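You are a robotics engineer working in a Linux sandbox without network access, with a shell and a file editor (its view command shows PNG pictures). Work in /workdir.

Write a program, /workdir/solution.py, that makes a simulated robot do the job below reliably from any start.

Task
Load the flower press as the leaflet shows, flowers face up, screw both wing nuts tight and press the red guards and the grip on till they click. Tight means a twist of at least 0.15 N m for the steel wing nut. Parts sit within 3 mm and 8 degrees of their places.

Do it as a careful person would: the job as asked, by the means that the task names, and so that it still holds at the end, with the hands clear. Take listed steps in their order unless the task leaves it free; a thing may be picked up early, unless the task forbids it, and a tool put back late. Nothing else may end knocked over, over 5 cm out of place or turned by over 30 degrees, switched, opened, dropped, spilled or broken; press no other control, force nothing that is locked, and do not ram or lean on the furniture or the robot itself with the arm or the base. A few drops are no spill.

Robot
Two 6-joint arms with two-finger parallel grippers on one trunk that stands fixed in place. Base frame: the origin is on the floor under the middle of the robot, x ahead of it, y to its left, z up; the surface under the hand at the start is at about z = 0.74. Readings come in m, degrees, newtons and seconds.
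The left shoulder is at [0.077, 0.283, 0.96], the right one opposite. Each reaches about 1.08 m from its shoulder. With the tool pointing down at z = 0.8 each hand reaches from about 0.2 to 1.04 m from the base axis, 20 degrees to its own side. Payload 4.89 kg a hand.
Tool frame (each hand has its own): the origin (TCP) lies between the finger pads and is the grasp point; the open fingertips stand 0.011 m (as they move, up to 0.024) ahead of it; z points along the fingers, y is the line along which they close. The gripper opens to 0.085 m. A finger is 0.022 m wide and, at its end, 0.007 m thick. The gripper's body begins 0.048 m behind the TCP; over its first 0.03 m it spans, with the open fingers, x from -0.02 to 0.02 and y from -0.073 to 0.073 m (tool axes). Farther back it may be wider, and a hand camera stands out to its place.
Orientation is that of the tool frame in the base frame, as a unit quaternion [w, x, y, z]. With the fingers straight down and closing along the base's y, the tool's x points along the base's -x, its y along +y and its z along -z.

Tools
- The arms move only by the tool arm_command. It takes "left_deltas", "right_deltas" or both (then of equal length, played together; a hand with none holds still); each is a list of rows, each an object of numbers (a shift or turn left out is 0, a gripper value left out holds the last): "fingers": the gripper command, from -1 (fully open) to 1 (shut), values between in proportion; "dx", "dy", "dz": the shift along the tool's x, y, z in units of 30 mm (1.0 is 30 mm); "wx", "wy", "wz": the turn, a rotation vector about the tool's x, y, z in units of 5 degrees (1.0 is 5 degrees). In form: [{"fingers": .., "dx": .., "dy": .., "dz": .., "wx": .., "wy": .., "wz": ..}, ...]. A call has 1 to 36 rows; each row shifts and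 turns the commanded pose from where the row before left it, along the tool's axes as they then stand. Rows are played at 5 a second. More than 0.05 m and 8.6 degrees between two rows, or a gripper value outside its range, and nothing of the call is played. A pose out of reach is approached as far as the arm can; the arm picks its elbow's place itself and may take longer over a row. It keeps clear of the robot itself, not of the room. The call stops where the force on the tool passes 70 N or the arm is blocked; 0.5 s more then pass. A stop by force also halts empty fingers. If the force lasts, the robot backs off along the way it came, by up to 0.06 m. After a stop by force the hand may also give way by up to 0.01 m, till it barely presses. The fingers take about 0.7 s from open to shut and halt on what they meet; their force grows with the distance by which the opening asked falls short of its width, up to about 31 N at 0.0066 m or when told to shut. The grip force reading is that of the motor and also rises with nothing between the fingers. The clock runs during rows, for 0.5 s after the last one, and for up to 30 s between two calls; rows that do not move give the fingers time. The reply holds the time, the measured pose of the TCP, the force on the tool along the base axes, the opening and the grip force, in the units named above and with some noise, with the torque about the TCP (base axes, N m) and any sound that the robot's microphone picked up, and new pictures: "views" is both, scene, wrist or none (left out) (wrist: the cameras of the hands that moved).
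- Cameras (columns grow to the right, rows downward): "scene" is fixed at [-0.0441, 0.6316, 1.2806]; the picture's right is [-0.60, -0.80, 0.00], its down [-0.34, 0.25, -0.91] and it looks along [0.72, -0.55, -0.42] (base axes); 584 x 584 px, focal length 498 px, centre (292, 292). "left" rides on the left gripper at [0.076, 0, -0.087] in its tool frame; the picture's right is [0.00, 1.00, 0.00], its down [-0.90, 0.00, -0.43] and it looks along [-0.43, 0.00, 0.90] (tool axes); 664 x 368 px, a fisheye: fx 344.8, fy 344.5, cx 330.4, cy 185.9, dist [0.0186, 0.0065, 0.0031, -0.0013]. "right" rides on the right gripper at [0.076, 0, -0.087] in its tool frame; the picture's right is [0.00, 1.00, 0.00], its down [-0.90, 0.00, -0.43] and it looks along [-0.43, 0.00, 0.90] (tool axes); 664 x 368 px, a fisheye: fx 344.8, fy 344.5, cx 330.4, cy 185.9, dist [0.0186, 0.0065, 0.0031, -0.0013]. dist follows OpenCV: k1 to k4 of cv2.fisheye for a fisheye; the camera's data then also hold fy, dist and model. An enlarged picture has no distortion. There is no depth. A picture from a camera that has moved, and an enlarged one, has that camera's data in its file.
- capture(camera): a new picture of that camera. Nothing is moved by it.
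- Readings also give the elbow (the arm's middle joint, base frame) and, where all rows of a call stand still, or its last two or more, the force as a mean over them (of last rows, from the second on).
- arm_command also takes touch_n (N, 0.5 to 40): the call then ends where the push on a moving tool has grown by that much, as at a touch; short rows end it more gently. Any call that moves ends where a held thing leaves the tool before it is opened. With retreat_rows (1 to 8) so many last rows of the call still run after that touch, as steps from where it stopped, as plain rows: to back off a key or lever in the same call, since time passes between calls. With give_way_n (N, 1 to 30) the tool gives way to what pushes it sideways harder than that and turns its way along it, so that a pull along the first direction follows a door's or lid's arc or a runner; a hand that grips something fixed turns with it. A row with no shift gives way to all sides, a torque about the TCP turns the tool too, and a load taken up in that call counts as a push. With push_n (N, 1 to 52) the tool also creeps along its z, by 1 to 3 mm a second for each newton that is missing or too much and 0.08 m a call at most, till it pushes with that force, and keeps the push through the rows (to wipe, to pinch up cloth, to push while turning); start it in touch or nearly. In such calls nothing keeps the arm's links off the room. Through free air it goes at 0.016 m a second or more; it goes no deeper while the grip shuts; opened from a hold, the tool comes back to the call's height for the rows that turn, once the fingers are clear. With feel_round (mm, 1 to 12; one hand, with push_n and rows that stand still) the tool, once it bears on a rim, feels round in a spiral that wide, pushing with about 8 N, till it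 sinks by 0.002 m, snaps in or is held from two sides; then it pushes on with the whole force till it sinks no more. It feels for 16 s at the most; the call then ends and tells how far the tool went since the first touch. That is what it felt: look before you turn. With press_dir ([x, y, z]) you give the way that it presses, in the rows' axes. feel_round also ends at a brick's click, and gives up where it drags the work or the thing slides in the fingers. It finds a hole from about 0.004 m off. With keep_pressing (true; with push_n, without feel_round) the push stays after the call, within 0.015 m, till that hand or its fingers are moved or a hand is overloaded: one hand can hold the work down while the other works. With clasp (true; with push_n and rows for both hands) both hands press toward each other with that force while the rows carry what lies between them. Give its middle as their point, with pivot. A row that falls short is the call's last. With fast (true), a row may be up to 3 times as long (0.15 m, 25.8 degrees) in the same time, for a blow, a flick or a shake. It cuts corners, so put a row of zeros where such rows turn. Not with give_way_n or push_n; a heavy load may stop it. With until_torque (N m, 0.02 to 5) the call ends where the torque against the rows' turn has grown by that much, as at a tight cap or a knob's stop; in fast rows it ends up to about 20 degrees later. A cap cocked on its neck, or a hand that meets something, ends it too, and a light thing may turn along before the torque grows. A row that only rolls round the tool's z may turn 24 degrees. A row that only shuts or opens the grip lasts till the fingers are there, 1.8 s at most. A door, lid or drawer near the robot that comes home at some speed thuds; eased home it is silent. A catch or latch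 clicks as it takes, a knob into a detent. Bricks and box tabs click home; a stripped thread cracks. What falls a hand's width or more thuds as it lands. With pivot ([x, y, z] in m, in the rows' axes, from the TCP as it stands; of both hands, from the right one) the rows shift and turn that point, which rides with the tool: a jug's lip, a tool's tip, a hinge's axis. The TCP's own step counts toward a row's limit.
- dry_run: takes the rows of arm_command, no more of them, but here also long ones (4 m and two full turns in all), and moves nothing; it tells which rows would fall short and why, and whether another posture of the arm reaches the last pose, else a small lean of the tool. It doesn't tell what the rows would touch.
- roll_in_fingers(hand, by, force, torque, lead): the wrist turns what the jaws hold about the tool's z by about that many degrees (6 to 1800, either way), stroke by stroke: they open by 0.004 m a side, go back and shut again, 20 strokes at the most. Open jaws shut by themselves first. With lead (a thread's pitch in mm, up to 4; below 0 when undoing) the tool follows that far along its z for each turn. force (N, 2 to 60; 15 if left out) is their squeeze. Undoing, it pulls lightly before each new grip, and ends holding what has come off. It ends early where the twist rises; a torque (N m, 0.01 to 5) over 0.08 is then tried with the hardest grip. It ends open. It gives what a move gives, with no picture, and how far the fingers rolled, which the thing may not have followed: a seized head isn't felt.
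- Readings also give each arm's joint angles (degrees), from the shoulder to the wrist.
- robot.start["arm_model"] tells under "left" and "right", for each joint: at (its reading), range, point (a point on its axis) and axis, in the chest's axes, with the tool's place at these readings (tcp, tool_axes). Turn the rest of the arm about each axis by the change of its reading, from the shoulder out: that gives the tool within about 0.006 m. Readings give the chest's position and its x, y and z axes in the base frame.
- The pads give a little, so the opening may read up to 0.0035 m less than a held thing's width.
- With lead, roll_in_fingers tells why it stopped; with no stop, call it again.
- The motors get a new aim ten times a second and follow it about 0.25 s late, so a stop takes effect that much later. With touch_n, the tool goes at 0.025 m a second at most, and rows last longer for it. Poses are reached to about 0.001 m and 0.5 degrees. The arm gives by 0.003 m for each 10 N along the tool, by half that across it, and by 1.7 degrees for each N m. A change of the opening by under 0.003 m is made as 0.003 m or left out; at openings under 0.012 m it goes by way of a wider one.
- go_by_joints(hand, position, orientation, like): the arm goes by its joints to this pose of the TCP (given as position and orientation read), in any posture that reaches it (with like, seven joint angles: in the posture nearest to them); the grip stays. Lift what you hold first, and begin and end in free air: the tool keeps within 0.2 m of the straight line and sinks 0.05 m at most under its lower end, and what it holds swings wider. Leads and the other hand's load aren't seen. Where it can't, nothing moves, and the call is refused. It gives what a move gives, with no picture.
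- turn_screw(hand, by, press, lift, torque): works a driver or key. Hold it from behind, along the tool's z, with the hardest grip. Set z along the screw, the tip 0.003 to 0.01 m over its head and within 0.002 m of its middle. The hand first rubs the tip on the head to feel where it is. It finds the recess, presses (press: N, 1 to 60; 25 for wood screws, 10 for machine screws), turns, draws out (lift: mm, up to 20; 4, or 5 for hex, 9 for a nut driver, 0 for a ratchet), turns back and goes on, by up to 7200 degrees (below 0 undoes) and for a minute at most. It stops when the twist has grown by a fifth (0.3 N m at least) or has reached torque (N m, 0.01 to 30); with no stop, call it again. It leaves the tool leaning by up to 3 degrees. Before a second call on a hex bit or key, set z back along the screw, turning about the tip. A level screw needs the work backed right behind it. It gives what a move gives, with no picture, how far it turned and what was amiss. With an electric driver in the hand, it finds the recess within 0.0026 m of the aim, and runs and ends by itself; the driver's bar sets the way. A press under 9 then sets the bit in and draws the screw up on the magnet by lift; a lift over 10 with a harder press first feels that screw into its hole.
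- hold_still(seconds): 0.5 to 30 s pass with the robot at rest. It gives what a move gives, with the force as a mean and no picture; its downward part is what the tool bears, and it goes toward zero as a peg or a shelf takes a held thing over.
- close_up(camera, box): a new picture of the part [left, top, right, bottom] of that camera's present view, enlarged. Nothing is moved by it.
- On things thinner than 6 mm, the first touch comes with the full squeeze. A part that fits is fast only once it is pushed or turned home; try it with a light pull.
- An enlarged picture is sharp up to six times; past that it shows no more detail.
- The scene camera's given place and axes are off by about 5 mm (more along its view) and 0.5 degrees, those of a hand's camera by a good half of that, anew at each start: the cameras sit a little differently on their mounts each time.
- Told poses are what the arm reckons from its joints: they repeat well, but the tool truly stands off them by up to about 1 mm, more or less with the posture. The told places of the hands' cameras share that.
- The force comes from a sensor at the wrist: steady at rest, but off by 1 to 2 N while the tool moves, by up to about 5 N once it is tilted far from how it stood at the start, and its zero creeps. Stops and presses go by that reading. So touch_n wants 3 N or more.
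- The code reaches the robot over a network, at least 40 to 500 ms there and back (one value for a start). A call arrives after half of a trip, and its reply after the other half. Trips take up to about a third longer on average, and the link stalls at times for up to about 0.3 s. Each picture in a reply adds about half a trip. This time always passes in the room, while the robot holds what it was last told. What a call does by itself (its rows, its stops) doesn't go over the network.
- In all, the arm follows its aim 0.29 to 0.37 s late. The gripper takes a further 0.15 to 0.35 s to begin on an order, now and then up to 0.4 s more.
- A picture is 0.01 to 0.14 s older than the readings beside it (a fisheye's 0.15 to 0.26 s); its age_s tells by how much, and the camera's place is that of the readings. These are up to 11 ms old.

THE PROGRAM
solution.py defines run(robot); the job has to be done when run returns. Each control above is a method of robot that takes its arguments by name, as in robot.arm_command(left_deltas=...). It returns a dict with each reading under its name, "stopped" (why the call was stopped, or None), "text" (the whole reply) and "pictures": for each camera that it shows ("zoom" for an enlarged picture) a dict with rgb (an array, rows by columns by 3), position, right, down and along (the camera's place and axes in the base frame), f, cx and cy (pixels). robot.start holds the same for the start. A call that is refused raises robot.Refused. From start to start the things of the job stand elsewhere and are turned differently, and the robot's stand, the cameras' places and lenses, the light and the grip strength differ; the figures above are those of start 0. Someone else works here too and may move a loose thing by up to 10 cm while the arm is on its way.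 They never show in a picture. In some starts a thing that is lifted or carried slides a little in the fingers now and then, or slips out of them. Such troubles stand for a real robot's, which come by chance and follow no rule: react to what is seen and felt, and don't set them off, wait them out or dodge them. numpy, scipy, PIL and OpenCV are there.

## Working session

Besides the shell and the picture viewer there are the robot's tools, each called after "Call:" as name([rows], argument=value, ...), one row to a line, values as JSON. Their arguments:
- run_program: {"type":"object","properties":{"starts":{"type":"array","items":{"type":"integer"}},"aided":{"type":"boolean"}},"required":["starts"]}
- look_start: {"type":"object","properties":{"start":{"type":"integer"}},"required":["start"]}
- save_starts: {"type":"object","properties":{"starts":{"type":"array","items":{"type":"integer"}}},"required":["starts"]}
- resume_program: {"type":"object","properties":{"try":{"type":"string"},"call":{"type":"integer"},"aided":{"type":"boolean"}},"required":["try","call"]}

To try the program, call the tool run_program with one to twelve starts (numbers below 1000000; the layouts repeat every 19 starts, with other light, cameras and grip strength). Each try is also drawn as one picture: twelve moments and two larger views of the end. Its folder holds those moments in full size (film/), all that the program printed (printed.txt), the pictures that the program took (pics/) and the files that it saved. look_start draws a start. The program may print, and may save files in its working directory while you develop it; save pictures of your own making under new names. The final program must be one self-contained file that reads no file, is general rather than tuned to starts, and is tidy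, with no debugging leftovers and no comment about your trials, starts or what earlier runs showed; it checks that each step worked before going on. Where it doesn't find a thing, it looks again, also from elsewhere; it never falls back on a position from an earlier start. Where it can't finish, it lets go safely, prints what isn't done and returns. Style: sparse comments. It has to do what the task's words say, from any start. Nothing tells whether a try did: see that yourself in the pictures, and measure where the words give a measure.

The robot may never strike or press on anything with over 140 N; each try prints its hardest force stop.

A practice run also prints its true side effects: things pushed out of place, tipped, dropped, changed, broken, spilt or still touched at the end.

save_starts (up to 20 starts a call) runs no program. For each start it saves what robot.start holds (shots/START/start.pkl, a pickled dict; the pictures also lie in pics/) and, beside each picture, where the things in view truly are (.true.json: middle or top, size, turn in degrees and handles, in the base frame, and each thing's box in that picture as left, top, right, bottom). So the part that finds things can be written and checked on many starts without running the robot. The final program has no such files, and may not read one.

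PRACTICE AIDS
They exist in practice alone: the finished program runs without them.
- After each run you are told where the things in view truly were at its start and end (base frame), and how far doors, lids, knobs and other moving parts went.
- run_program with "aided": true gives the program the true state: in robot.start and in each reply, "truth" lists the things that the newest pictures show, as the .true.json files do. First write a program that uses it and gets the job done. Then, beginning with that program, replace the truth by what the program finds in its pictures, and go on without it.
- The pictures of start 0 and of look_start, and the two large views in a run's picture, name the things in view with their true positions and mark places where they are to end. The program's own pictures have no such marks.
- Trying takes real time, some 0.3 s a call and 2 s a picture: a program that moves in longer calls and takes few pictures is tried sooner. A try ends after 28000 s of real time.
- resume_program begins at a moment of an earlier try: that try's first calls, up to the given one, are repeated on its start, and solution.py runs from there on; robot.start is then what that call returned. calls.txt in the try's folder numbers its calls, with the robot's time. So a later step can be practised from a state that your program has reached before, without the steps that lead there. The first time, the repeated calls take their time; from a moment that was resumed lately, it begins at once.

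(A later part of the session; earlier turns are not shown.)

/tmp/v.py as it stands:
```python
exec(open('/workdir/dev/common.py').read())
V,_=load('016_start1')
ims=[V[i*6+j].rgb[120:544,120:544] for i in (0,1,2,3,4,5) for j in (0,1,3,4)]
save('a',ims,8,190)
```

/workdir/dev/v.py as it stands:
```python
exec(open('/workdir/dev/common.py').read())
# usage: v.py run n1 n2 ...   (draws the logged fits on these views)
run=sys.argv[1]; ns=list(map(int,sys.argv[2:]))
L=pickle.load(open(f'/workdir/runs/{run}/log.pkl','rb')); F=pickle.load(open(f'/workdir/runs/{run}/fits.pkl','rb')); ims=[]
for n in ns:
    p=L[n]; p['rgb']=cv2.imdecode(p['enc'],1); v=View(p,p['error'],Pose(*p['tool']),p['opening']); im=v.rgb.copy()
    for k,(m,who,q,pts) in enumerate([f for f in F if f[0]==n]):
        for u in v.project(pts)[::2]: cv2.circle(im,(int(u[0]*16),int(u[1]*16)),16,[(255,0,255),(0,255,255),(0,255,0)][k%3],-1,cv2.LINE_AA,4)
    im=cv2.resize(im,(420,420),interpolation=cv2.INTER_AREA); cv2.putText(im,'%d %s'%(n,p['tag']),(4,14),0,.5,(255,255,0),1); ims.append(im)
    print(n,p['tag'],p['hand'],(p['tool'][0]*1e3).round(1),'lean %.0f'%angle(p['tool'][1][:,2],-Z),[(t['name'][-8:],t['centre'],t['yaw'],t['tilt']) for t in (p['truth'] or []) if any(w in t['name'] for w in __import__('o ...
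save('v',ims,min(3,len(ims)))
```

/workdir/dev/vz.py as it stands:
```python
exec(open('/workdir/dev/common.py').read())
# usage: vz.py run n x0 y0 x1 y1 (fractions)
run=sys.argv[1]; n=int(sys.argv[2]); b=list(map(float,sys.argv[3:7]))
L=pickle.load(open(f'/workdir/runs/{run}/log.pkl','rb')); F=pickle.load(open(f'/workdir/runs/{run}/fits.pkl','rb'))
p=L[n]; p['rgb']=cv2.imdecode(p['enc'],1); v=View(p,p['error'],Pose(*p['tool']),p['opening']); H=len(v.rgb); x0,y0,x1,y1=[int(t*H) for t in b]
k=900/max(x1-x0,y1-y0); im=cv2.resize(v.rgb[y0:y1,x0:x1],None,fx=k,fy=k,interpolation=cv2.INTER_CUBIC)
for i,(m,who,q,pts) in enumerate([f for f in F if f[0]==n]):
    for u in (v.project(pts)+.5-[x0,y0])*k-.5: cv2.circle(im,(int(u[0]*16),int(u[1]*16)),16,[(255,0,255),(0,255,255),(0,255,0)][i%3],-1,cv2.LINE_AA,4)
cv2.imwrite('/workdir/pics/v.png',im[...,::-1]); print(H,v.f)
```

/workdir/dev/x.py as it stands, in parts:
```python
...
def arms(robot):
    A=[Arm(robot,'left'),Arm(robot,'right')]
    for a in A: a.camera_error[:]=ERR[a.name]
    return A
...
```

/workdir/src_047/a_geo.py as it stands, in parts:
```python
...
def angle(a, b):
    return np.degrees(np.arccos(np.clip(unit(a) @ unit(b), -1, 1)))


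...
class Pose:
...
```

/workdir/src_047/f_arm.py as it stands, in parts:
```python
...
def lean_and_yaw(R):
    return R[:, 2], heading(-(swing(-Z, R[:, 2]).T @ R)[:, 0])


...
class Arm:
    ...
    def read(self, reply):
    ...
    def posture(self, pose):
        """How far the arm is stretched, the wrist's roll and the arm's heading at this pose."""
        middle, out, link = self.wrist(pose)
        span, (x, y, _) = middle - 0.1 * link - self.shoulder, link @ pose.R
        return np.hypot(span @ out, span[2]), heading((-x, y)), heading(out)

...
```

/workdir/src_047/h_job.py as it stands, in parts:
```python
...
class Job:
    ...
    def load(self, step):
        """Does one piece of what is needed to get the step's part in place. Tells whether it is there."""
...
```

View /workdir/pics/v.png

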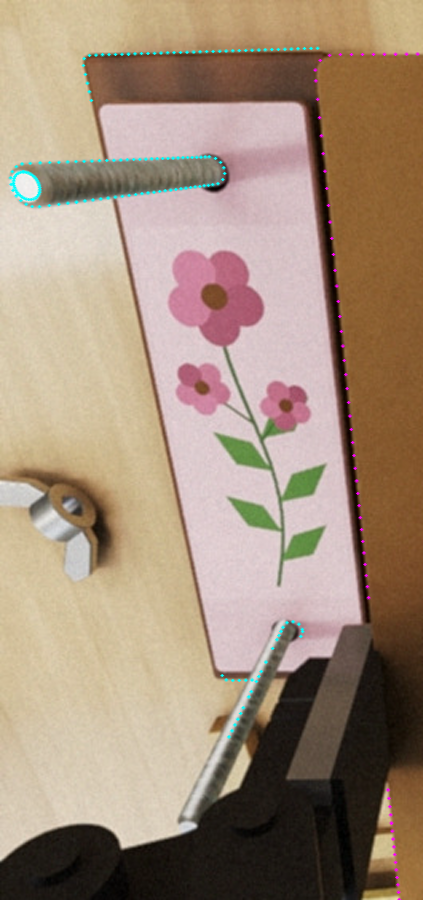

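```bash
cd /workdir; f=runs/047_start15/log.txt; grep -E "fit_press fit \[v[0-9]+\] q0.[0-4]" $f | cut -c1-130; n=$(grep -n 'press is not where' $f | head -1 | cut -d: -f1); sed -n "$((n-12)),$((n+8))p" $f | cut -c1-190;  f=runs/047_start0/log.txt;  grep -E "fit_press fit \[v[0-9]+\] q0.[0-4]" $f | cut -c1-130; cat runs/04[37]_start*/log.txt | grep -oE "fit_press fit \[v[0-9]+\] q0.[0-9]" | awk '{print $4}' | sort | uniq -c
```

```text
1363.9 #566   ~ fit_press fit [v154] q0.49 d [ 0.07  0.78 -0.14] rot [ 0.   0.  -0.1]
1820.3 #734    ~ fit_press fit [v184] q0.20 d [-0.39  0.57 -0.01] rot [0.  0.  0.1]
1856.4 #749    ~ fit_press fit [v188] q0.25 d [-0.34  0.59 -0.08] rot [ 0.   0.  -0.3]
1893.9 #765    ~ fit_press fit [v192] q0.18 d [-0.55  0.76 -0.01] rot [0. 0. 0.]
1930.0 #780    ~ fit_press fit [v196] q0.06 d [-0.24  0.62 -0.01] rot [0. 0. 0.]
1965.9 #795    ~ fit_press fit [v200] q0.40 d [-0.51  0.83 -0.07] rot [ 0.   0.  -0.2]
2001.9 #810    ~ fit_press fit [v204] q0.38 d [-0.01  0.81 -0.08] rot [ 0.   0.  -0.3]
2038.2 #825    ~ fit_press fit [v208] q0.31 d [-0.59  0.85 -0.07] rot [ 0.   0.  -0.2]
2073.8 #840    ~ fit_press fit [v212] q0.27 d [-0.41  0.73 -0.01] rot [0. 0. 0.]
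2110.7 #856    ~ fit_press fit [v216] q0.35 d [ 0.1   0.94 -0.07] rot [0.  0.  0.5]
2146.6 #871    ~ fit_press fit [v220] q0.25 d [ 0.08  0.94 -0.08] rot [0.  0.  0.5]
2182.4 #886    ~ fit_press fit [v224] q0.39 d [-0.03  0.73 -0.07] rot [0.  0.  0.4]
2217.9 #901    ~ fit_press fit [v228] q0.29 d [-0.11  0.88 -0.08] rot [0.  0.  0.6]
2253.2 #916    ~ fit_press fit [v232] q0.24 d [ 0.14  0.91 -0.07] rot [0.  0.  0.5]
1790.3 #722    ~ see_part best_of [v179,v180] q0.75 d [0.31 0.3  0.72] rot [-0.1  0.2 -0.2]
1790.3 #722   = see_part guard(61.2 0.4 92.7 y-0.2 t0.0) q0.75
1790.3 #722  = press_home True
1790.3 #722  > load grip@0,58
1805.1 #727    ~ examine best_of [v181,v182] q0.73 d [ 0.02  0.17 -0.14] rot [-0.3 -0.3 -0.3]
1805.1 #727   = inspect True grip(555.2 -82.5 754.4 y-134.0 t90.7) q0.73
1805.1 #727   > take grip(555.2 -82.5 754.4 y-134.0 t90.7) q0.73 Move[right c1.9 d7.0 drop0 to(744.4 4.0 797.3 y-144.2 t0.0)]
1809.3 #730    ~ take fit [v183] q0.91 d [ 0.75 -1.05  0.03] rot [-0.6 -0.7  0.1]
1815.0 #732   = took grip(-16.0 -0.1 34.1 y-89.8 t124.3) q0.73 tool (531.8 -61.0 772.9 y-44 t36.0) w 0.0281
1815.0 #732   > put_on grip@0,58 Move[right c1.9 d7.0 drop0 to(744.4 4.0 797.3 y-144.2 t0.0)]
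1820.3 #734    ~ see_load fit [v184] q0.77 d [ 0.08 -0.25 -0.85] rot [-0.4 -0.4 -0. ]
1820.3 #734    ~ fit_press fit [v184] q0.20 d [-0.39  0.57 -0.01] rot [0.  0.  0.1]
1820.3 #734   ! put_on Trouble('the press is not where it was')
1820.3 #734  ! load Trouble('the press is not where it was')
1820.3 #734  > recover
1830.8 #737   = release grip(556.2 -83.9 755.6 y-133.4 t92.1) q0.73 rel (-204.1 38.7 15.9 y-169.2 t92.1) tool (531.7 -60.5 773.5 y-43 t35.9)
1830.8 #737  > load grip@0,58
1840.7 #742    ~ examine best_of [v185,v186] q0.75 d [-3.9  -1.91 -0.47] rot [ 1.7  0.3 -0.4]
1840.7 #742   = inspect True grip(552.2 -85.9 754.7 y-133.8 t90.8) q0.75
1840.7 #742   > take grip(552.2 -85.9 754.7 y-133.8 t90.8) q0.75 Move[right c1.9 d7.0 drop0 to(744.4 4.0 797.3 y-159.2 t0.0)]
1845.2 #745    ~ take fit [v187] q0.85 d [ 0.57 -0.53 -0.21] rot [-0.7 -0.8  0. ]
 973.1 #425   ~ fit_press fit [v130] q0.45 d [-1.51  0.76 -0.  ] rot [ 0.  -0.   1.2]
1005.8 #438   ~ fit_press fit [v133] q0.37 d [-1.09 -0.06 -0.02] rot [ 0.  -0.   0.1]
      1 q0.0
      1 q0.1
      6 q0.2
      5 q0.3
      4 q0.4
      8 q0.5
     20 q0.6
     54 q0.7
     87 q0.8
     46 q0.9
```

```bash
cd /workdir; OMP_NUM_THREADS=1 python3 dev/v.py 047_start15 184 196 154; cp pics/v.png pics/v1.png;  OMP_NUM_THREADS=1 python3 dev/v.py 047_start0 130 133 136; python3 -c "
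import cv2,numpy as np
cv2.imwrite('pics/v.png',np.vstack([cv2.imread('pics/v1.png'),cv2.imread('pics/v.png')]))"
```

```text
184 see_load right [754.5  -9.5 857.2] lean 55 []
196 see_load right [754.2  -9.2 858.4] lean 55 []
154 tighten left [813.3  41.9 877.3] lean 0 []
130 tighten right [759.4  -6.1 879.1] lean 0 []
133 tighten right [759.2  -7.  878.9] lean 1 []
136 tighten right [759.2  -5.9 878.9] lean 0 []
```

View /workdir/pics/v.png

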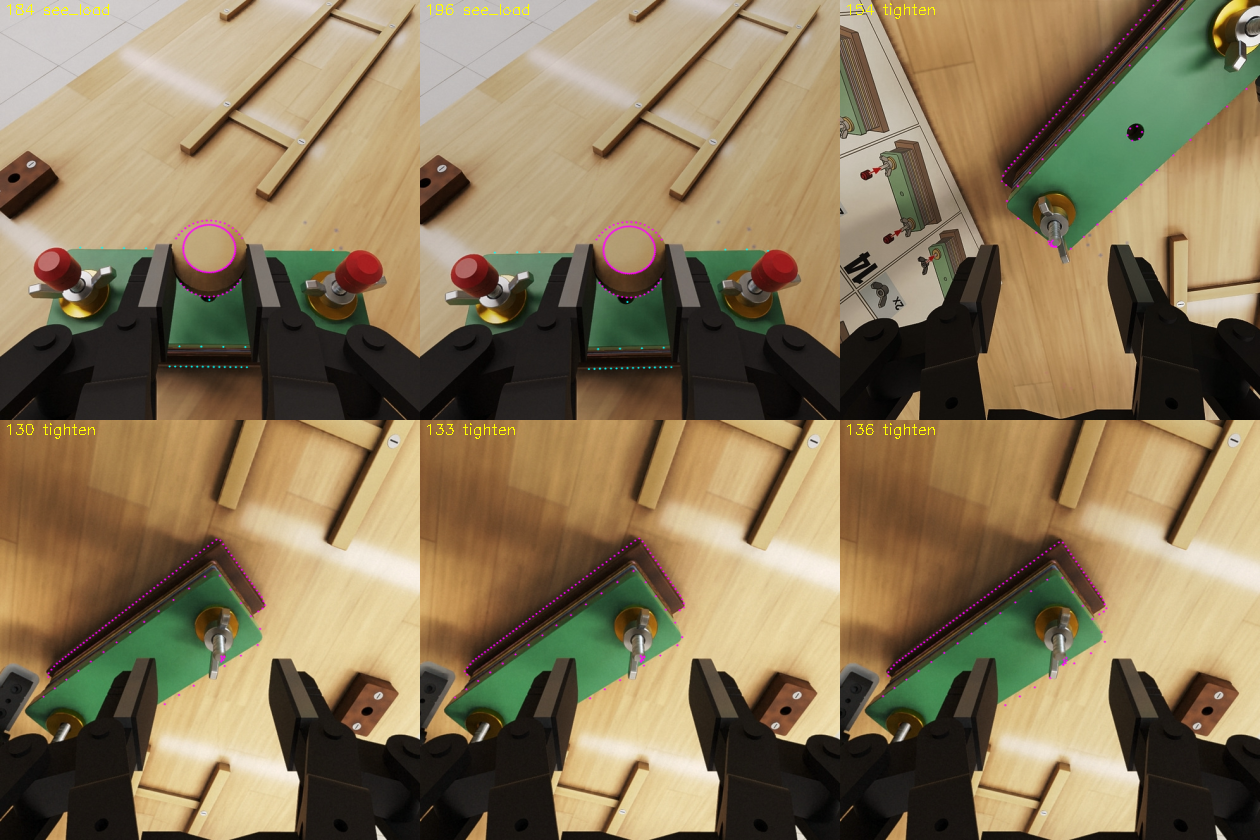

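```bash
cd /workdir; OMP_NUM_THREADS=1 python3 dev/vz.py 047_start0 133 0 0.25 0.7 0.8; grep -E 'see_part (top|nut|washer)|#(425|438) ' runs/047_start0/log.txt | cut -c1-150; grep -E 'see_part top' runs/04[37]_start*/log.txt | cut -c1-150
```

```text
664 507.4
 761.6 #329   = see_part top(0.4 0.3 51.6 y-0.1 t0.0) q0.79
 816.4 #354   = see_part washer(-60.4 -0.4 63.7 y-176.9 t0.0) q0.71
 866.8 #379   = see_part washer(61.2 0.1 63.4 y-60.3 t0.0) q0.68
 956.7 #419   = see_part nut(-61.2 0.8 73.7 y-136.1 t0.0) q0.64
 973.1 #425   ~ fit_press fit [v130] q0.45 d [-1.51  0.76 -0.  ] rot [ 0.  -0.   1.2]
 990.3 #433   = see_part nut(-61.5 1.1 74.6 y-135.8 t0.0) q0.65
1005.8 #438   ~ fit_press fit [v133] q0.37 d [-1.09 -0.06 -0.02] rot [ 0.  -0.   0.1]
1023.6 #446   = see_part nut(-61.3 0.9 74.2 y-136.2 t0.0) q0.66
1313.2 #525   = see_part nut(-60.6 0.4 68.4 y23.6 t0.0) q0.63
1484.8 #600   = see_part nut(61.1 -0.0 73.8 y44.3 t0.0) q0.60
1758.1 #671   = see_part nut(61.2 0.4 68.2 y8.0 t0.0) q0.59
runs/043_start13/log.txt: 838.4 #354   = see_part top(1.0 -0.1 51.6 y-179.9 t0.0) q0.76
runs/043_start6/log.txt: 799.9 #332   = see_part top(1.1 -0.2 51.6 y-0.1 t0.0) q0.75
runs/043_start8/log.txt: 848.8 #349   = see_part top(-0.1 -0.3 51.6 y-0.0 t0.0) q0.80
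runs/047_start0/log.txt: 761.6 #329   = see_part top(0.4 0.3 51.6 y-0.1 t0.0) q0.79
runs/047_start12/log.txt: 745.6 #328   = see_part top(-0.2 -0.2 51.6 y-0.2 t0.0) q0.78
runs/047_start15/log.txt: 672.0 #307   = see_part top(0.4 1.2 51.6 y179.9 t0.0) q0.79
runs/047_start3/log.txt:1525.1 #791   = see_part top(-0.3 0.2 51.6 y0.1 t0.0) q0.75
runs/047_start5/log.txt: 727.9 #328   = see_part top(0.6 0.8 51.6 y179.8 t0.0) q0.76
runs/047_start7/log.txt:1081.6 #441   = see_part top(0.8 -1.0 51.6 y-0.2 t0.0) q0.75
```

View /workdir/pics/v.png

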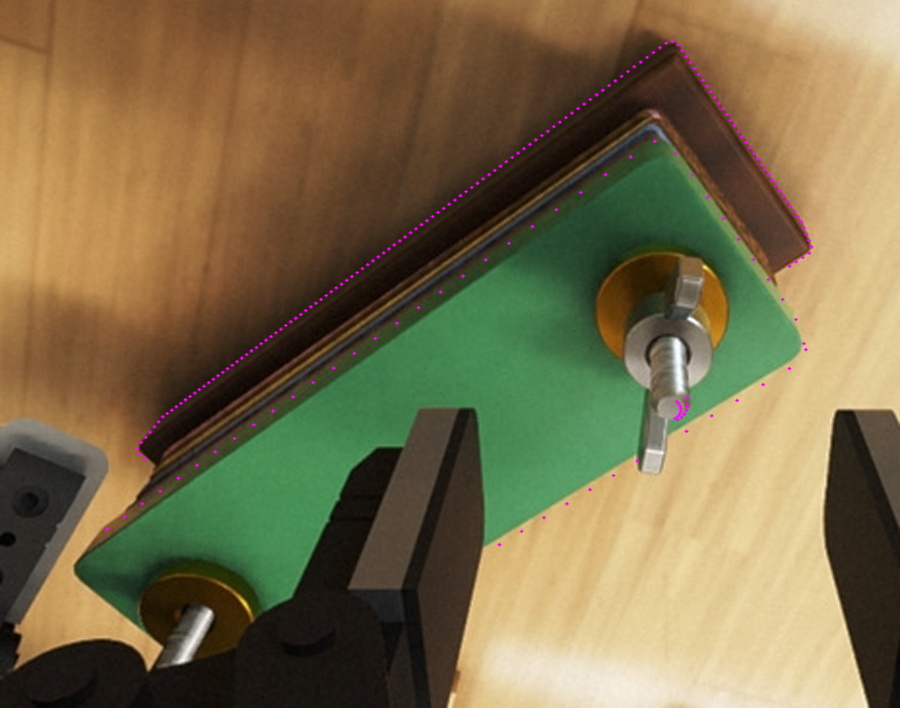

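```bash
cd /workdir; f=runs/047_start3/log.txt; n=$(grep -n 'nut slipped' $f | head -1 | cut -d: -f1); sed -n "$((n-12)),$((n+42))p" $f | cut -c1-200; grep -E '> take nut' $f | cut -c1-150 | tail -12;  n=$(grep -n 'come to its place' $f | head -1 | cut -d: -f1); sed -n "$((n-9)),$((n+6))p" $f | cut -c1-200
```

```text
1620.8 #840    ~ see_part best_of [v244,v245] q0.69 d [ 0.26 -0.34 -0.37] rot [-2.  -0.1  1.6]
1620.8 #840   = see_part washer(60.6 -0.3 63.2 y-73.4 t0.0) q0.69
1620.8 #840  = load True
1620.8 #840  > load nut@-61,76
1630.2 #844    ~ examine best_of [v246,v247] q0.74 d [ 0.58  0.35 -0.9 ] rot [ 8.7 -0.  -1. ]
1630.2 #844   = inspect True nut(617.9 22.8 747.2 y-63.7 t90.2) q0.74
1630.2 #844   = detour Move[left c2.1 d6.1 drop1 to(615.0 31.4 741.5 y60.1 t12.2)]
1630.2 #844   > take nut(617.9 22.8 747.2 y-63.7 t90.2) q0.74 Move[left c2.1 d6.1 drop1 to(615.0 31.4 741.5 y60.1 t12.2)]
1635.0 #847    ~ take fit [v248] q0.75 d [-0.37 -0.37 -0.1 ] rot [ 0.2 -0.2 -0.1]
1642.1 #850   = took nut(5.3 -0.0 26.2 y90.1 t124.8) q0.74 tool (601.0 12.0 765.4 y-155 t35.4) w 0.038
1642.1 #850   > set_down left 
1643.7 #851    . l {} [600.6  15.3 803.9] F [-1.4, 0.3, -1.2] M [0.0, -0.24, -0.12] w 0.0 stopped in row 5 (left hand): the held thing left the tool; the commanded pose is now the measured one
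1643.7 #851   ! set_down Trouble('the nut slipped out')
1643.7 #851  ! load Trouble('the nut slipped out')
1643.7 #851  > recover
1645.4 #852  > load nut@-61,76
1645.4 #852   > look_for_lost
1667.7 #861    > search [v249,v250,v251,v252] [14,36,60,95]
1681.7 #865      ~ examine best_of [v253,v254] q0.63 d [-0.61 -0.2   0.36] rot [-6.4  3.5 -1.8]
1681.7 #865     = inspect True nut(593.6 15.7 749.7 y-63.1 t107.9) q0.63
1681.7 #865    = things missing {}
1690.8 #869    ~ examine best_of [v255,v256] q0.68 d [ 1.07  0.62 -0.96] rot [ 4.  -7.5  0.2]
1690.8 #869   = inspect True nut(594.2 16.1 750.4 y-62.8 t116.4) q0.68
1690.8 #869   = detour Move[right c5.0 d4.8 drop2 to(588.6 -1.8 743.5 y30.1 t30.0)]
1690.8 #869   > take nut(594.2 16.1 750.4 y-62.8 t116.4) q0.68 Move[right c5.0 d4.8 drop2 to(588.6 -1.8 743.5 y30.1 t30.0)]
1702.0 #873    ~ take fit [v257] q0.92 d [-0.26 -1.47 -0.28] rot [ 0.  -0.3  0.4]
1704.2 #874    . r {'touch_n': 4} [569.4   1.9 779.3] F [-0.3, 2.8, 2.9] M [-0.39, 0.06, -0.17] w 0.0485 stopped in row 7 (right hand): the force on the tool changed by as much as was asked; the comma
1705.3 #875   ! take Trouble('something is in the way of the fingers at the nut')
1705.3 #875  ! load Trouble('something is in the way of the fingers at the nut')
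1705.3 #875  > recover
1705.3 #875  > load nut@-61,76
1713.5 #880    ~ examine best_of [v258,v259] q0.78 d [ 0.19 -1.45 -0.78] rot [-1.1 -0.6 -1.1]
1713.5 #880   = inspect True nut(594.4 14.6 750.5 y-63.9 t116.4) q0.78
1713.5 #880   = detour Move[right c5.2 d4.7 drop1 to(588.7 -2.5 743.5 y-0.1 t30.0)]
1713.5 #880   > take nut(594.4 14.6 750.5 y-63.9 t116.4) q0.78 Move[right c5.2 d4.7 drop1 to(588.7 -2.5 743.5 y-0.1 t30.0)]
1719.5 #883    ~ take fit [v260] q0.78 d [0.01 0.3  0.06] rot [-0.  -0.3  0.2]
1721.6 #884    . r {'touch_n': 4} [563.8   0.8 779.2] F [0.0, 3.0, 3.7] M [-0.38, 0.09, -0.27] w 0.0485 stopped in row 7 (right hand): the force on the tool changed by as much as was asked; the comman
1722.8 #885   ! take Trouble('something is in the way of the fingers at the nut')
1722.8 #885  ! load Trouble('something is in the way of the fingers at the nut')
1722.8 #885  > recover
1722.8 #885  > load nut@-61,76
1731.4 #890    ~ examine best_of [v261,v262] q0.78 d [-0.24  0.06 -0.64] rot [ 0.1  0.2 -0. ]
1731.4 #890   = inspect True nut(594.2 14.6 750.4 y-63.9 t116.3) q0.78
1731.4 #890   = detour Move[right c6.3 d5.0 drop2 to(603.5 12.5 743.5 y29.9 t30.0)]
1731.4 #890   > take nut(594.2 14.6 750.4 y-63.9 t116.3) q0.78 Move[right c6.3 d5.0 drop2 to(603.5 12.5 743.5 y29.9 t30.0)]
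1736.8 #893    ~ take fit [v263] q0.93 d [-0.18 -0.14 -0.24] rot [ 0.1 -0.3  0.1]
1739.0 #894    . r {'touch_n': 4} [570.    3.5 779.8] F [-0.5, 2.7, 3.0] M [-0.35, 0.02, -0.19] w 0.0485 stopped in row 7 (right hand): the force on the tool changed by as much as was asked; the comma
1740.2 #895   ! take Trouble('something is in the way of the fingers at the nut')
1740.2 #895  ! load Trouble('something is in the way of the fingers at the nut')
1740.2 #895  > recover
1740.2 #895  > load nut@-61,76
1748.4 #900    ~ examine best_of [v264,v265] q0.77 d [ 0.05 -0.05 -0.12] rot [ 0.5 -1.1  0.8]
1748.4 #900   = inspect True nut(594.1 14.6 750.5 y-63.2 t117.5) q0.77
1748.4 #900   = detour Move[right c6.8 d4.6 drop2 to(588.6 -2.5 743.5 y-0.1 t30.0)]
1748.4 #900   > take nut(594.1 14.6 750.5 y-63.2 t117.5) q0.77 Move[right c6.8 d4.6 drop2 to(588.6 -2.5 743.5 y-0.1 t30.0)]
1713.5 #880   > take nut(594.4 14.6 750.5 y-63.9 t116.4) q0.78 Move[right c5.2 d4.7 drop1 to(588.7 -2.5 743.5 y-0.1 t30.0)]
1731.4 #890   > take nut(594.2 14.6 750.4 y-63.9 t116.3) q0.78 Move[right c6.3 d5.0 drop2 to(603.5 12.5 743.5 y29.9 t30.0)]
1748.4 #900   > take nut(594.1 14.6 750.5 y-63.2 t117.5) q0.77 Move[right c6.8 d4.6 drop2 to(588.6 -2.5 743.5 y-0.1 t30.0)]
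1766.3 #910   > take nut(594.2 14.4 750.5 y-63.8 t116.7) q0.76 Move[right c7.8 d5.0 drop2 to(603.6 12.4 743.5 y30.0 t30.0)]
1783.4 #920   > take nut(594.1 14.4 750.5 y-63.7 t116.7) q0.73 Move[left c8.1 d4.8 drop1 to(603.5 27.4 743.5 y90.0 t30.0)]
1809.9 #931   > take nut(593.8 16.2 749.7 y-59.7 t108.4) q0.66 Move[right c9.4 d3.0 drop2 to(603.2 13.0 743.6 y30.8 t30.0)]
1832.9 #942   > take nut(594.0 14.2 750.4 y-60.9 t110.8) q0.72 Move[right c10.9 d3.1 drop2 to(603.3 12.2 743.6 y30.8 t30.0)]
1965.4 #1001   > take nut(590.2 9.1 750.6 y-56.5 t115.8) q0.65 Move[right c8.5 d3.2 drop1 to(601.7 9.4 743.6 y30.6 t30.0)]
1985.2 #1010   > take nut(590.8 7.9 750.4 y-59.9 t115.6) q0.79 Move[left c6.2 d4.6 drop0 to(602.0 23.9 743.5 y89.9 t30.0)]
2011.8 #1021   > take nut(591.0 9.4 750.5 y-58.9 t117.6) q0.68 Move[right c11.1 d4.8 drop1 to(602.1 9.6 743.5 y30.0 t30.0)]
2034.7 #1032   > take nut(591.0 8.3 750.5 y-59.0 t117.3) q0.80 Move[left c7.9 d4.4 drop0 to(602.1 24.0 743.5 y89.9 t30.0)]
2061.3 #1043   > take nut(590.7 9.6 749.8 y-56.2 t110.1) q0.67 Move[right c8.4 d3.4 drop0 to(601.8 9.5 743.6 y30.6 t30.0)]
1105.5 #607    . l {'touch_n': 4} [683.2  34.6 855.9] F [-0.4, 0.0, 0.1] M [0.01, -0.02, -0.03] w 0.0447 stopped in row 7 (left hand): the force on the tool changed by as much as was asked; the comman
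1105.5 #607   ! put_on Trouble('the divider does not go on')
1105.5 #607  ! load Trouble('the divider does not go on')
1105.5 #607  > recover
1114.7 #610   = release divider(677.1 410.8 749.5 y-1.5 t0.2) q0.83 rel (364.9 37.4 9.5 y-86.8 t0.2) tool (687.3 410.1 765.4 y-1 t0.6)
1114.7 #610  > load divider@0,40
1122.6 #615    ~ examine best_of [v175,v176] q0.82 d [-0.46 -0.42  0.19] rot [ 0.4 -0.3  0. ]
1122.6 #615   = inspect True divider(676.7 410.4 749.7 y-1.5 t0.4) q0.82
1122.6 #615   > take divider(676.7 410.4 749.7 y-1.5 t0.4) q0.82 Move[left c1.2 d9.5 drop9 to(684.2 44.1 779.8 y-94.7 t0.0)]
1131.5 #619   ! take Trouble('the left hand does not come to its place')
1131.5 #619  ! load Trouble('the left hand does not come to its place')
1131.5 #619  > recover
1131.5 #619  > load divider@0,40
1139.5 #624    ~ examine best_of [v177,v178] q0.67 d [-0.89 -1.69  4.42] rot [ 7.8 -0.3 -0. ]
1139.5 #624   = inspect True divider(675.8 409.0 754.3 y-1.5 t8.1) q0.67
1139.5 #624   > take divider(675.8 409.0 754.3 y-1.5 t8.1) q0.67 Move[left c0.8 d9.5 drop0 to(684.2 44.1 779.8 y-94.7 t0.0)]
```

```bash
cd /workdir; OMP_NUM_THREADS=1 python3 dev/v.py 047_start3 255 257 263 175 177 178; f=runs/047_start3/log.txt; n=$(grep -n 'come to its place' $f | head -1 | cut -d: -f1); sed -n "$((n+7)),$((n+22))p" $f | cut -c1-200; grep -n 'def lookup' src/*.py;  grep -E 'touch_n|Trouble' $f | awk '$1>1750' | grep -v 'load Trouble' | cut -c1-120 | head -14
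```

```text
255 views_of left [600.2   1.3 823.4] lean 6 []
257 take right [557.3  -4.3 795.8] lean 35 []
263 take right [557.4  -4.  798.1] lean 35 []
175 views_of left [671.9 410.1 879.6] lean 6 []
177 views_of left [670.4 411.2 879.5] lean 6 []
178 views_of left [677.  404.8 879.8] lean 6 []
1148.5 #628   ! take Trouble('the left hand does not come to its place')
1148.5 #628  ! load Trouble('the left hand does not come to its place')
1148.5 #628  > recover
1148.5 #628  > load divider@0,40
1156.4 #633    ~ examine best_of [v179,v180] q0.52 d [ 1.21  3.18 -7.28] rot [21.6 -3.1  0.3]
1156.4 #633   = inspect False divider(677.1 412.9 754.6 y-1.8 t30.0) q0.52
1156.4 #633   > look_for_lost
1177.3 #641    > search [v181,v182,v183,v184] [14]
1195.4 #645      ~ examine best_of [v185,v186] q0.83 d [-0.18  0.06 -0.14] rot [-0.2 -0.3 -0.1]
1195.4 #645     = inspect True divider(676.7 410.4 749.5 y-1.5 t0.3) q0.83
1195.4 #645    = things missing {}
1205.2 #649    ~ examine best_of [v187,v188] q0.82 d [-0.11 -0.05  0.42] rot [0. 0. 0.]
1205.2 #649   = inspect True divider(676.6 410.4 749.9 y-1.5 t0.2) q0.82
1205.2 #649   > take divider(676.6 410.4 749.9 y-1.5 t0.2) q0.82 Move[left c1.2 d9.5 drop9 to(684.2 44.1 779.8 y-94.7 t0.0)]
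1210.9 #652    ~ take fit [v189] q1.00 d [ 0.03  0.32 -0.02] rot [-0.   0.4  0. ]
1216.9 #654   = took divider(9.2 0.0 15.0 y179.4 t179.8) q0.82 tool (685.9 409.8 764.8 y-2 t0.3) w 0.0447
src/d_fit.py:19:def lookup(image, pixels, outside=0):
1756.5 #904    . r {'touch_n': 4} [564.8   1.2 779. ] F [0.5, 3.3, 3.8] M [-0.43, 0.13, -0.27] w 0.0485 stopped in row 7
1757.7 #905   ! take Trouble('something is in the way of the fingers at the nut')
1774.1 #914    . r {'touch_n': 4} [570.2   3.6 779.9] F [0.2, 2.5, 3.1] M [-0.36, 0.03, -0.19] w 0.0485 stopped in row 7
1775.2 #915   ! take Trouble('something is in the way of the fingers at the nut')
1798.0 #925    . l {'touch_n': 4} [564.4   0.4 778.6] F [-1.5, 1.1, -0.8] M [-0.01, -0.31, -0.27] w 0.0485 stopped in ro
1799.1 #926   ! take Trouble('something is in the way of the fingers at the nut')
1823.5 #936    . r {'touch_n': 4} [575.5   1.1 776.9] F [-0.7, 2.5, 2.3] M [-0.39, 0.05, -0.12] w 0.0485 stopped in row 
1824.7 #937   ! take Trouble('something is in the way of the fingers at the nut')
1840.9 #946    . r {'touch_n': 4} [576.    1.3 776.9] F [-0.5, 1.8, 2.2] M [-0.36, 0.06, -0.1] w 0.0485 stopped in row 9
1842.1 #947   ! take Trouble('something is in the way of the fingers at the nut')
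1863.2 #956    . l {'touch_n': 4} [586.2  10.7 779.7] F [-0.5, -0.6, 0.4] M [0.11, -0.08, 0.0] w 0.0 stopped in row 7 (l
1917.8 #980    . l {'touch_n': 4} [586.4  11.9 779.8] F [-0.8, -0.7, 0.1] M [0.15, -0.1, -0.01] w 0.0 stopped in row 6 (
1976.6 #1005   ! take Trouble('the nut is not where it was')
1999.7 #1015    . l {'touch_n': 4} [561.4  -8.2 771.5] F [-2.2, 0.2, -0.7] M [0.02, -0.23, -0.29] w 0.0485 stopped in ro
```

View /workdir/pics/v.png

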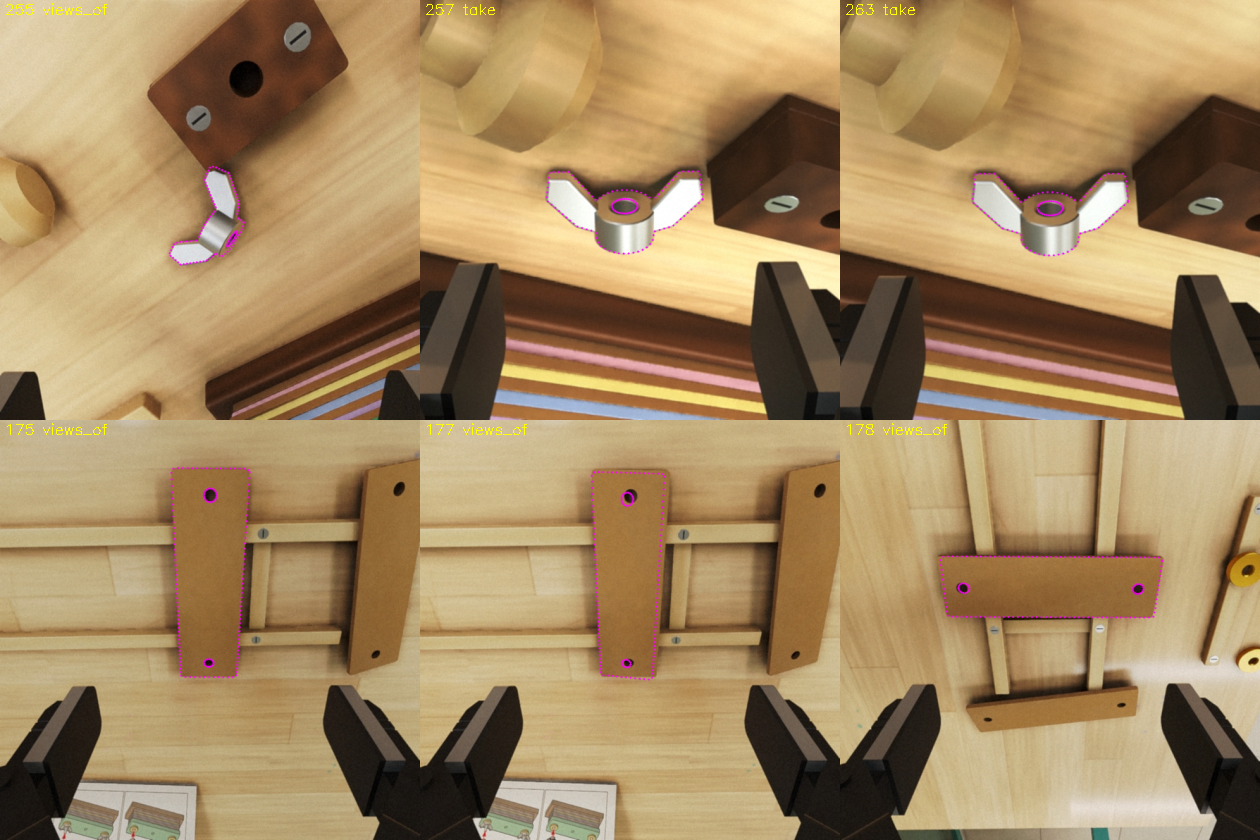

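```bash
cd /workdir; ls runs/047_start3 | head; sed -n '612,630p' runs/047_start3/calls.txt | cut -c1-220; python3 - <<'E'
import pickle,numpy as np
exec(open('/workdir/dev/lib.py').read())
L=pickle.load(open('runs/047_start3/log.pkl','rb')); j=Job(Fake); a=j.arms[0]
for n in list(range(164,170))+list(range(174,181))+[187,188,189]:
    p=Pose(*L[n]['tool']); print(n,L[n]['tag'],L[n]['hand'],(p.p*1e3).round(),'yaw %.0f lean %.0f'%(lean_and_yaw(p.R)[1],angle(p.R[:,2],-Z)),np.round(a.posture(p),2))
E
for s in 5 12; do f=runs/047_start$s/log.txt; for n in $(grep -n 'tighten Trouble(.the fingers slip' $f | cut -d: -f1); do sed -n "$((n-5)),$((n+7))p" $f | cut -c1-250; echo; done; done
```

```text
calls.txt
film
film.png
fits.pkl
log.pkl
log.txt
pics
printed.txt
solution.py
612 1118.2 s arm_command
613 1118.3 s close_up
614 1122.6 s arm_command
615 1122.7 s close_up
616 1124.4 s arm_command
617 1128.2 s arm_command
618 1129.4 s arm_command
619 1131.5 s arm_command
620 1132.9 s arm_command
621 1135.1 s arm_command
622 1135.2 s close_up
623 1139.5 s arm_command
624 1139.6 s close_up
625 1141.4 s arm_command
626 1145.1 s arm_command
627 1146.3 s arm_command
628 1148.5 s arm_command
629 1149.9 s arm_command
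630 1152.0 s arm_command
164 see_load left [752.  28. 877.] yaw -95 lean 1 [  0.7   74.79 -19.99]
165 see_load left [683.  34. 877.] yaw -95 lean 1 [  0.64  73.35 -21.43]
166 views_of left [672. 410. 881.] yaw -1 lean 6 [ 0.5  12.99 12.12]
167 views_of left [678. 406. 881.] yaw 89 lean 6 [  0.53 -80.27   8.71]
168 take left [686. 410. 806.] yaw -1 lean 1 [ 0.52 12.51 11.14]
169 see_load left [753.  29. 876.] yaw -95 lean 0 [  0.7   75.08 -19.86]
174 see_load left [683.  34. 877.] yaw -95 lean 0 [  0.64  73.25 -21.37]
175 views_of left [672. 410. 880.] yaw -1 lean 6 [ 0.5  12.98 12.11]
176 views_of left [677. 406. 879.] yaw 89 lean 6 [  0.53 -80.18   8.8 ]
177 views_of left [670. 411. 879.] yaw -1 lean 6 [ 0.49 12.96 12.33]
178 views_of left [677. 405. 880.] yaw 89 lean 6 [  0.53 -80.26   8.71]
179 views_of left [671. 409. 884.] yaw -1 lean 6 [ 0.5  13.35 12.16]
180 views_of left [676. 403. 884.] yaw 89 lean 6 [  0.53 -80.05   8.61]
187 views_of left [671. 411. 879.] yaw -1 lean 6 [ 0.49 13.46 12.38]
188 views_of left [677. 405. 879.] yaw 89 lean 6 [  0.53 -79.77   8.8 ]
189 take left [685. 410. 805.] yaw -2 lean 0 [ 0.52 13.45 11.38]
1453.7 #585   . l {'until_torque': 0.25} [765.1 -15.7 838.7] F [0.1, 1.1, -0.2] M [-0.14, 0.02, 0.0] w 0.0185
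1470.3 #589   . l {'until_torque': 0.25} [765.2 -15.4 838.9] F [-0.1, 1.1, 1.0] M [-0.16, -0.05, 0.01] w 0.0185
1486.8 #593   . l {'until_torque': 0.25} [765.5 -15.2 838.5] F [-0.4, 0.7, -0.5] M [-0.1, -0.07, -0.03] w 0.0187
1507.9 #597   . l {'until_torque': 0.25} [765.  -15.1 838.1] F [-0.2, 0.3, -0.1] M [0.02, -0.02, 0.04] w 0.0152
1521.2 #601   . l {'until_torque': 0.25} [766.1 -15.  838.5] F [0.0, 0.8, -0.1] M [-0.13, 0.01, -0.03] w 0.0231 stopped in row 14 (left hand): the torque grew by the amount asked; the commanded pose is now the measured one
1529.7 #604  ! tighten Trouble('the fingers slip on the nut')
1529.7 #604  > recover
1529.7 #604  > tighten nut@61,76 1
1538.3 #609     ~ fit_press fit [v149,v150] q0.64 d [-1.52 -0.09 -0.09] rot [ 0.  -0.  -2.1]
1538.3 #609    = press (818.9 -44.8 739.9 y149.7 t0.0)
1538.3 #609    ~ see_part best_of [v149,v150] q0.61 d [ 0.31 -0.58 -6.21] rot [  0.4   1.5 132. ]
1538.3 #609   = see_part nut(61.2 0.8 69.2 y117.5 t0.0) q0.61
1552.4 #614   ~ fit_press fit [v151] q0.81 d [ 0.62  0.94 -0.08] rot [ 0.  -0.   0.1]

1590.0 #607   . r {'until_torque': 0.25} [866.9 -97.4 837.5] F [0.1, -0.5, -0.5] M [-0.02, -0.19, 0.12] w 0.0188
1601.9 #611   . r {'until_torque': 0.25} [866.2 -98.6 838.4] F [-0.5, 0.1, 0.6] M [0.03, -0.1, 0.0] w 0.0211 stopped in row 13 (right hand): the torque grew by the amount asked; the commanded pose is now the measured one
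1603.2 #612   . r {'until_torque': 0.24} [866.7 -99.2 838.4] F [0.0, -1.4, 0.3] M [-0.02, -0.08, 0.15] w 0.0195 stopped in row 4 (right hand): the torque grew by the amount asked; the commanded pose is now the measured one
1604.2 #613   . r {'until_torque': 0.1} [ 866.8 -100.1  838. ] F [-0.9, 0.0, 0.2] M [0.02, -0.14, -0.01] w 0.0201 stopped in row 2 (right hand): the torque grew by the amount asked; the commanded pose is now the measured one
1605.6 #614   . r {'until_torque': 0.25} [ 866.7 -100.5  837.8] F [-1.0, -0.9, 0.7] M [-0.09, -0.18, 0.1] w 0.0208 stopped in row 3 (right hand): the torque grew by the amount asked; the commanded pose is now the measured one
1613.9 #617  ! tighten Trouble('the fingers slip on the nut')
1613.9 #617  > recover
1613.9 #617  > tighten nut@61,76 1
1629.5 #623     ~ fit_press fit [v158,v159] q0.25 d [-1.27 -0.42 -0.09] rot [-0.   0.  -1.1]
1645.5 #629     ~ find_press best_of [v160,v161,v162] q0.74 d [-2.4  -2.35  0.24] rot [ 0.   0.  -6.9]
1656.5 #633     ~ fit_press fit [v163,v164] q0.67 d [-0.12 -0.26  0.27] rot [-0.  -0.  -0.1]
1656.5 #633    = press (803.3 -115.5 740.3 y6.5 t0.0)
1656.5 #633    ~ see_part best_of [v158,v159] q0.59 d [-0.63 -0.96 -5.33] rot [ -0.1   0.7 140.8]

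1656.5 #633    ~ see_part best_of [v158,v159] q0.59 d [-0.63 -0.96 -5.33] rot [ -0.1   0.7 140.8]
1656.5 #633   = see_part nut(60.5 -0.6 69.8 y-97.1 t0.0) q0.59
1677.0 #639   ~ fit_press fit [v165] q0.69 d [0.07 0.37 0.03] rot [-0.   0.   0.7]
1690.5 #646   . r {'until_torque': 0.25} [ 864.7 -108.1  838.3] F [-1.2, -1.9, 1.1] M [-0.07, -0.16, 0.26] w 0.0191 stopped in row 12 (right hand): the torque grew by the amount asked; the commanded pose is now the measured one
1691.3 #647   . r {'until_torque': 0.1} [ 864.4 -107.4  838.3] F [-0.7, 0.0, 0.5] M [0.03, -0.1, -0.03] w 0.0277 stopped in row 1 (right hand): the torque grew by the amount asked; the commanded pose is now the measured one
1699.0 #650  ! tighten Trouble('the fingers slip on the nut')
1699.0 #650  > recover
1699.0 #650  > tighten nut@61,76 2
1714.6 #656     ~ fit_press fit [v166,v167] q0.27 d [-0.45  0.2   0.09] rot [ 0.  -0.  -1.7]
1730.4 #662     ~ find_press best_of [v168,v169,v170] q0.78 d [-0.79  0.96  0.61] rot [ 0.   0.  -5.9]
1741.2 #666     ~ fit_press fit [v171,v172] q0.77 d [ 0.25 -0.27  0.41] rot [-0.  -0.  -0.3]
1741.2 #666    = press (802.9 -114.5 740.4 y1.0 t0.0)
1741.2 #666    ~ see_part best_of [v166,v167] q0.60 d [-0.95 -0.47 -5.47] rot [  1.7   1.  140.9]
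```

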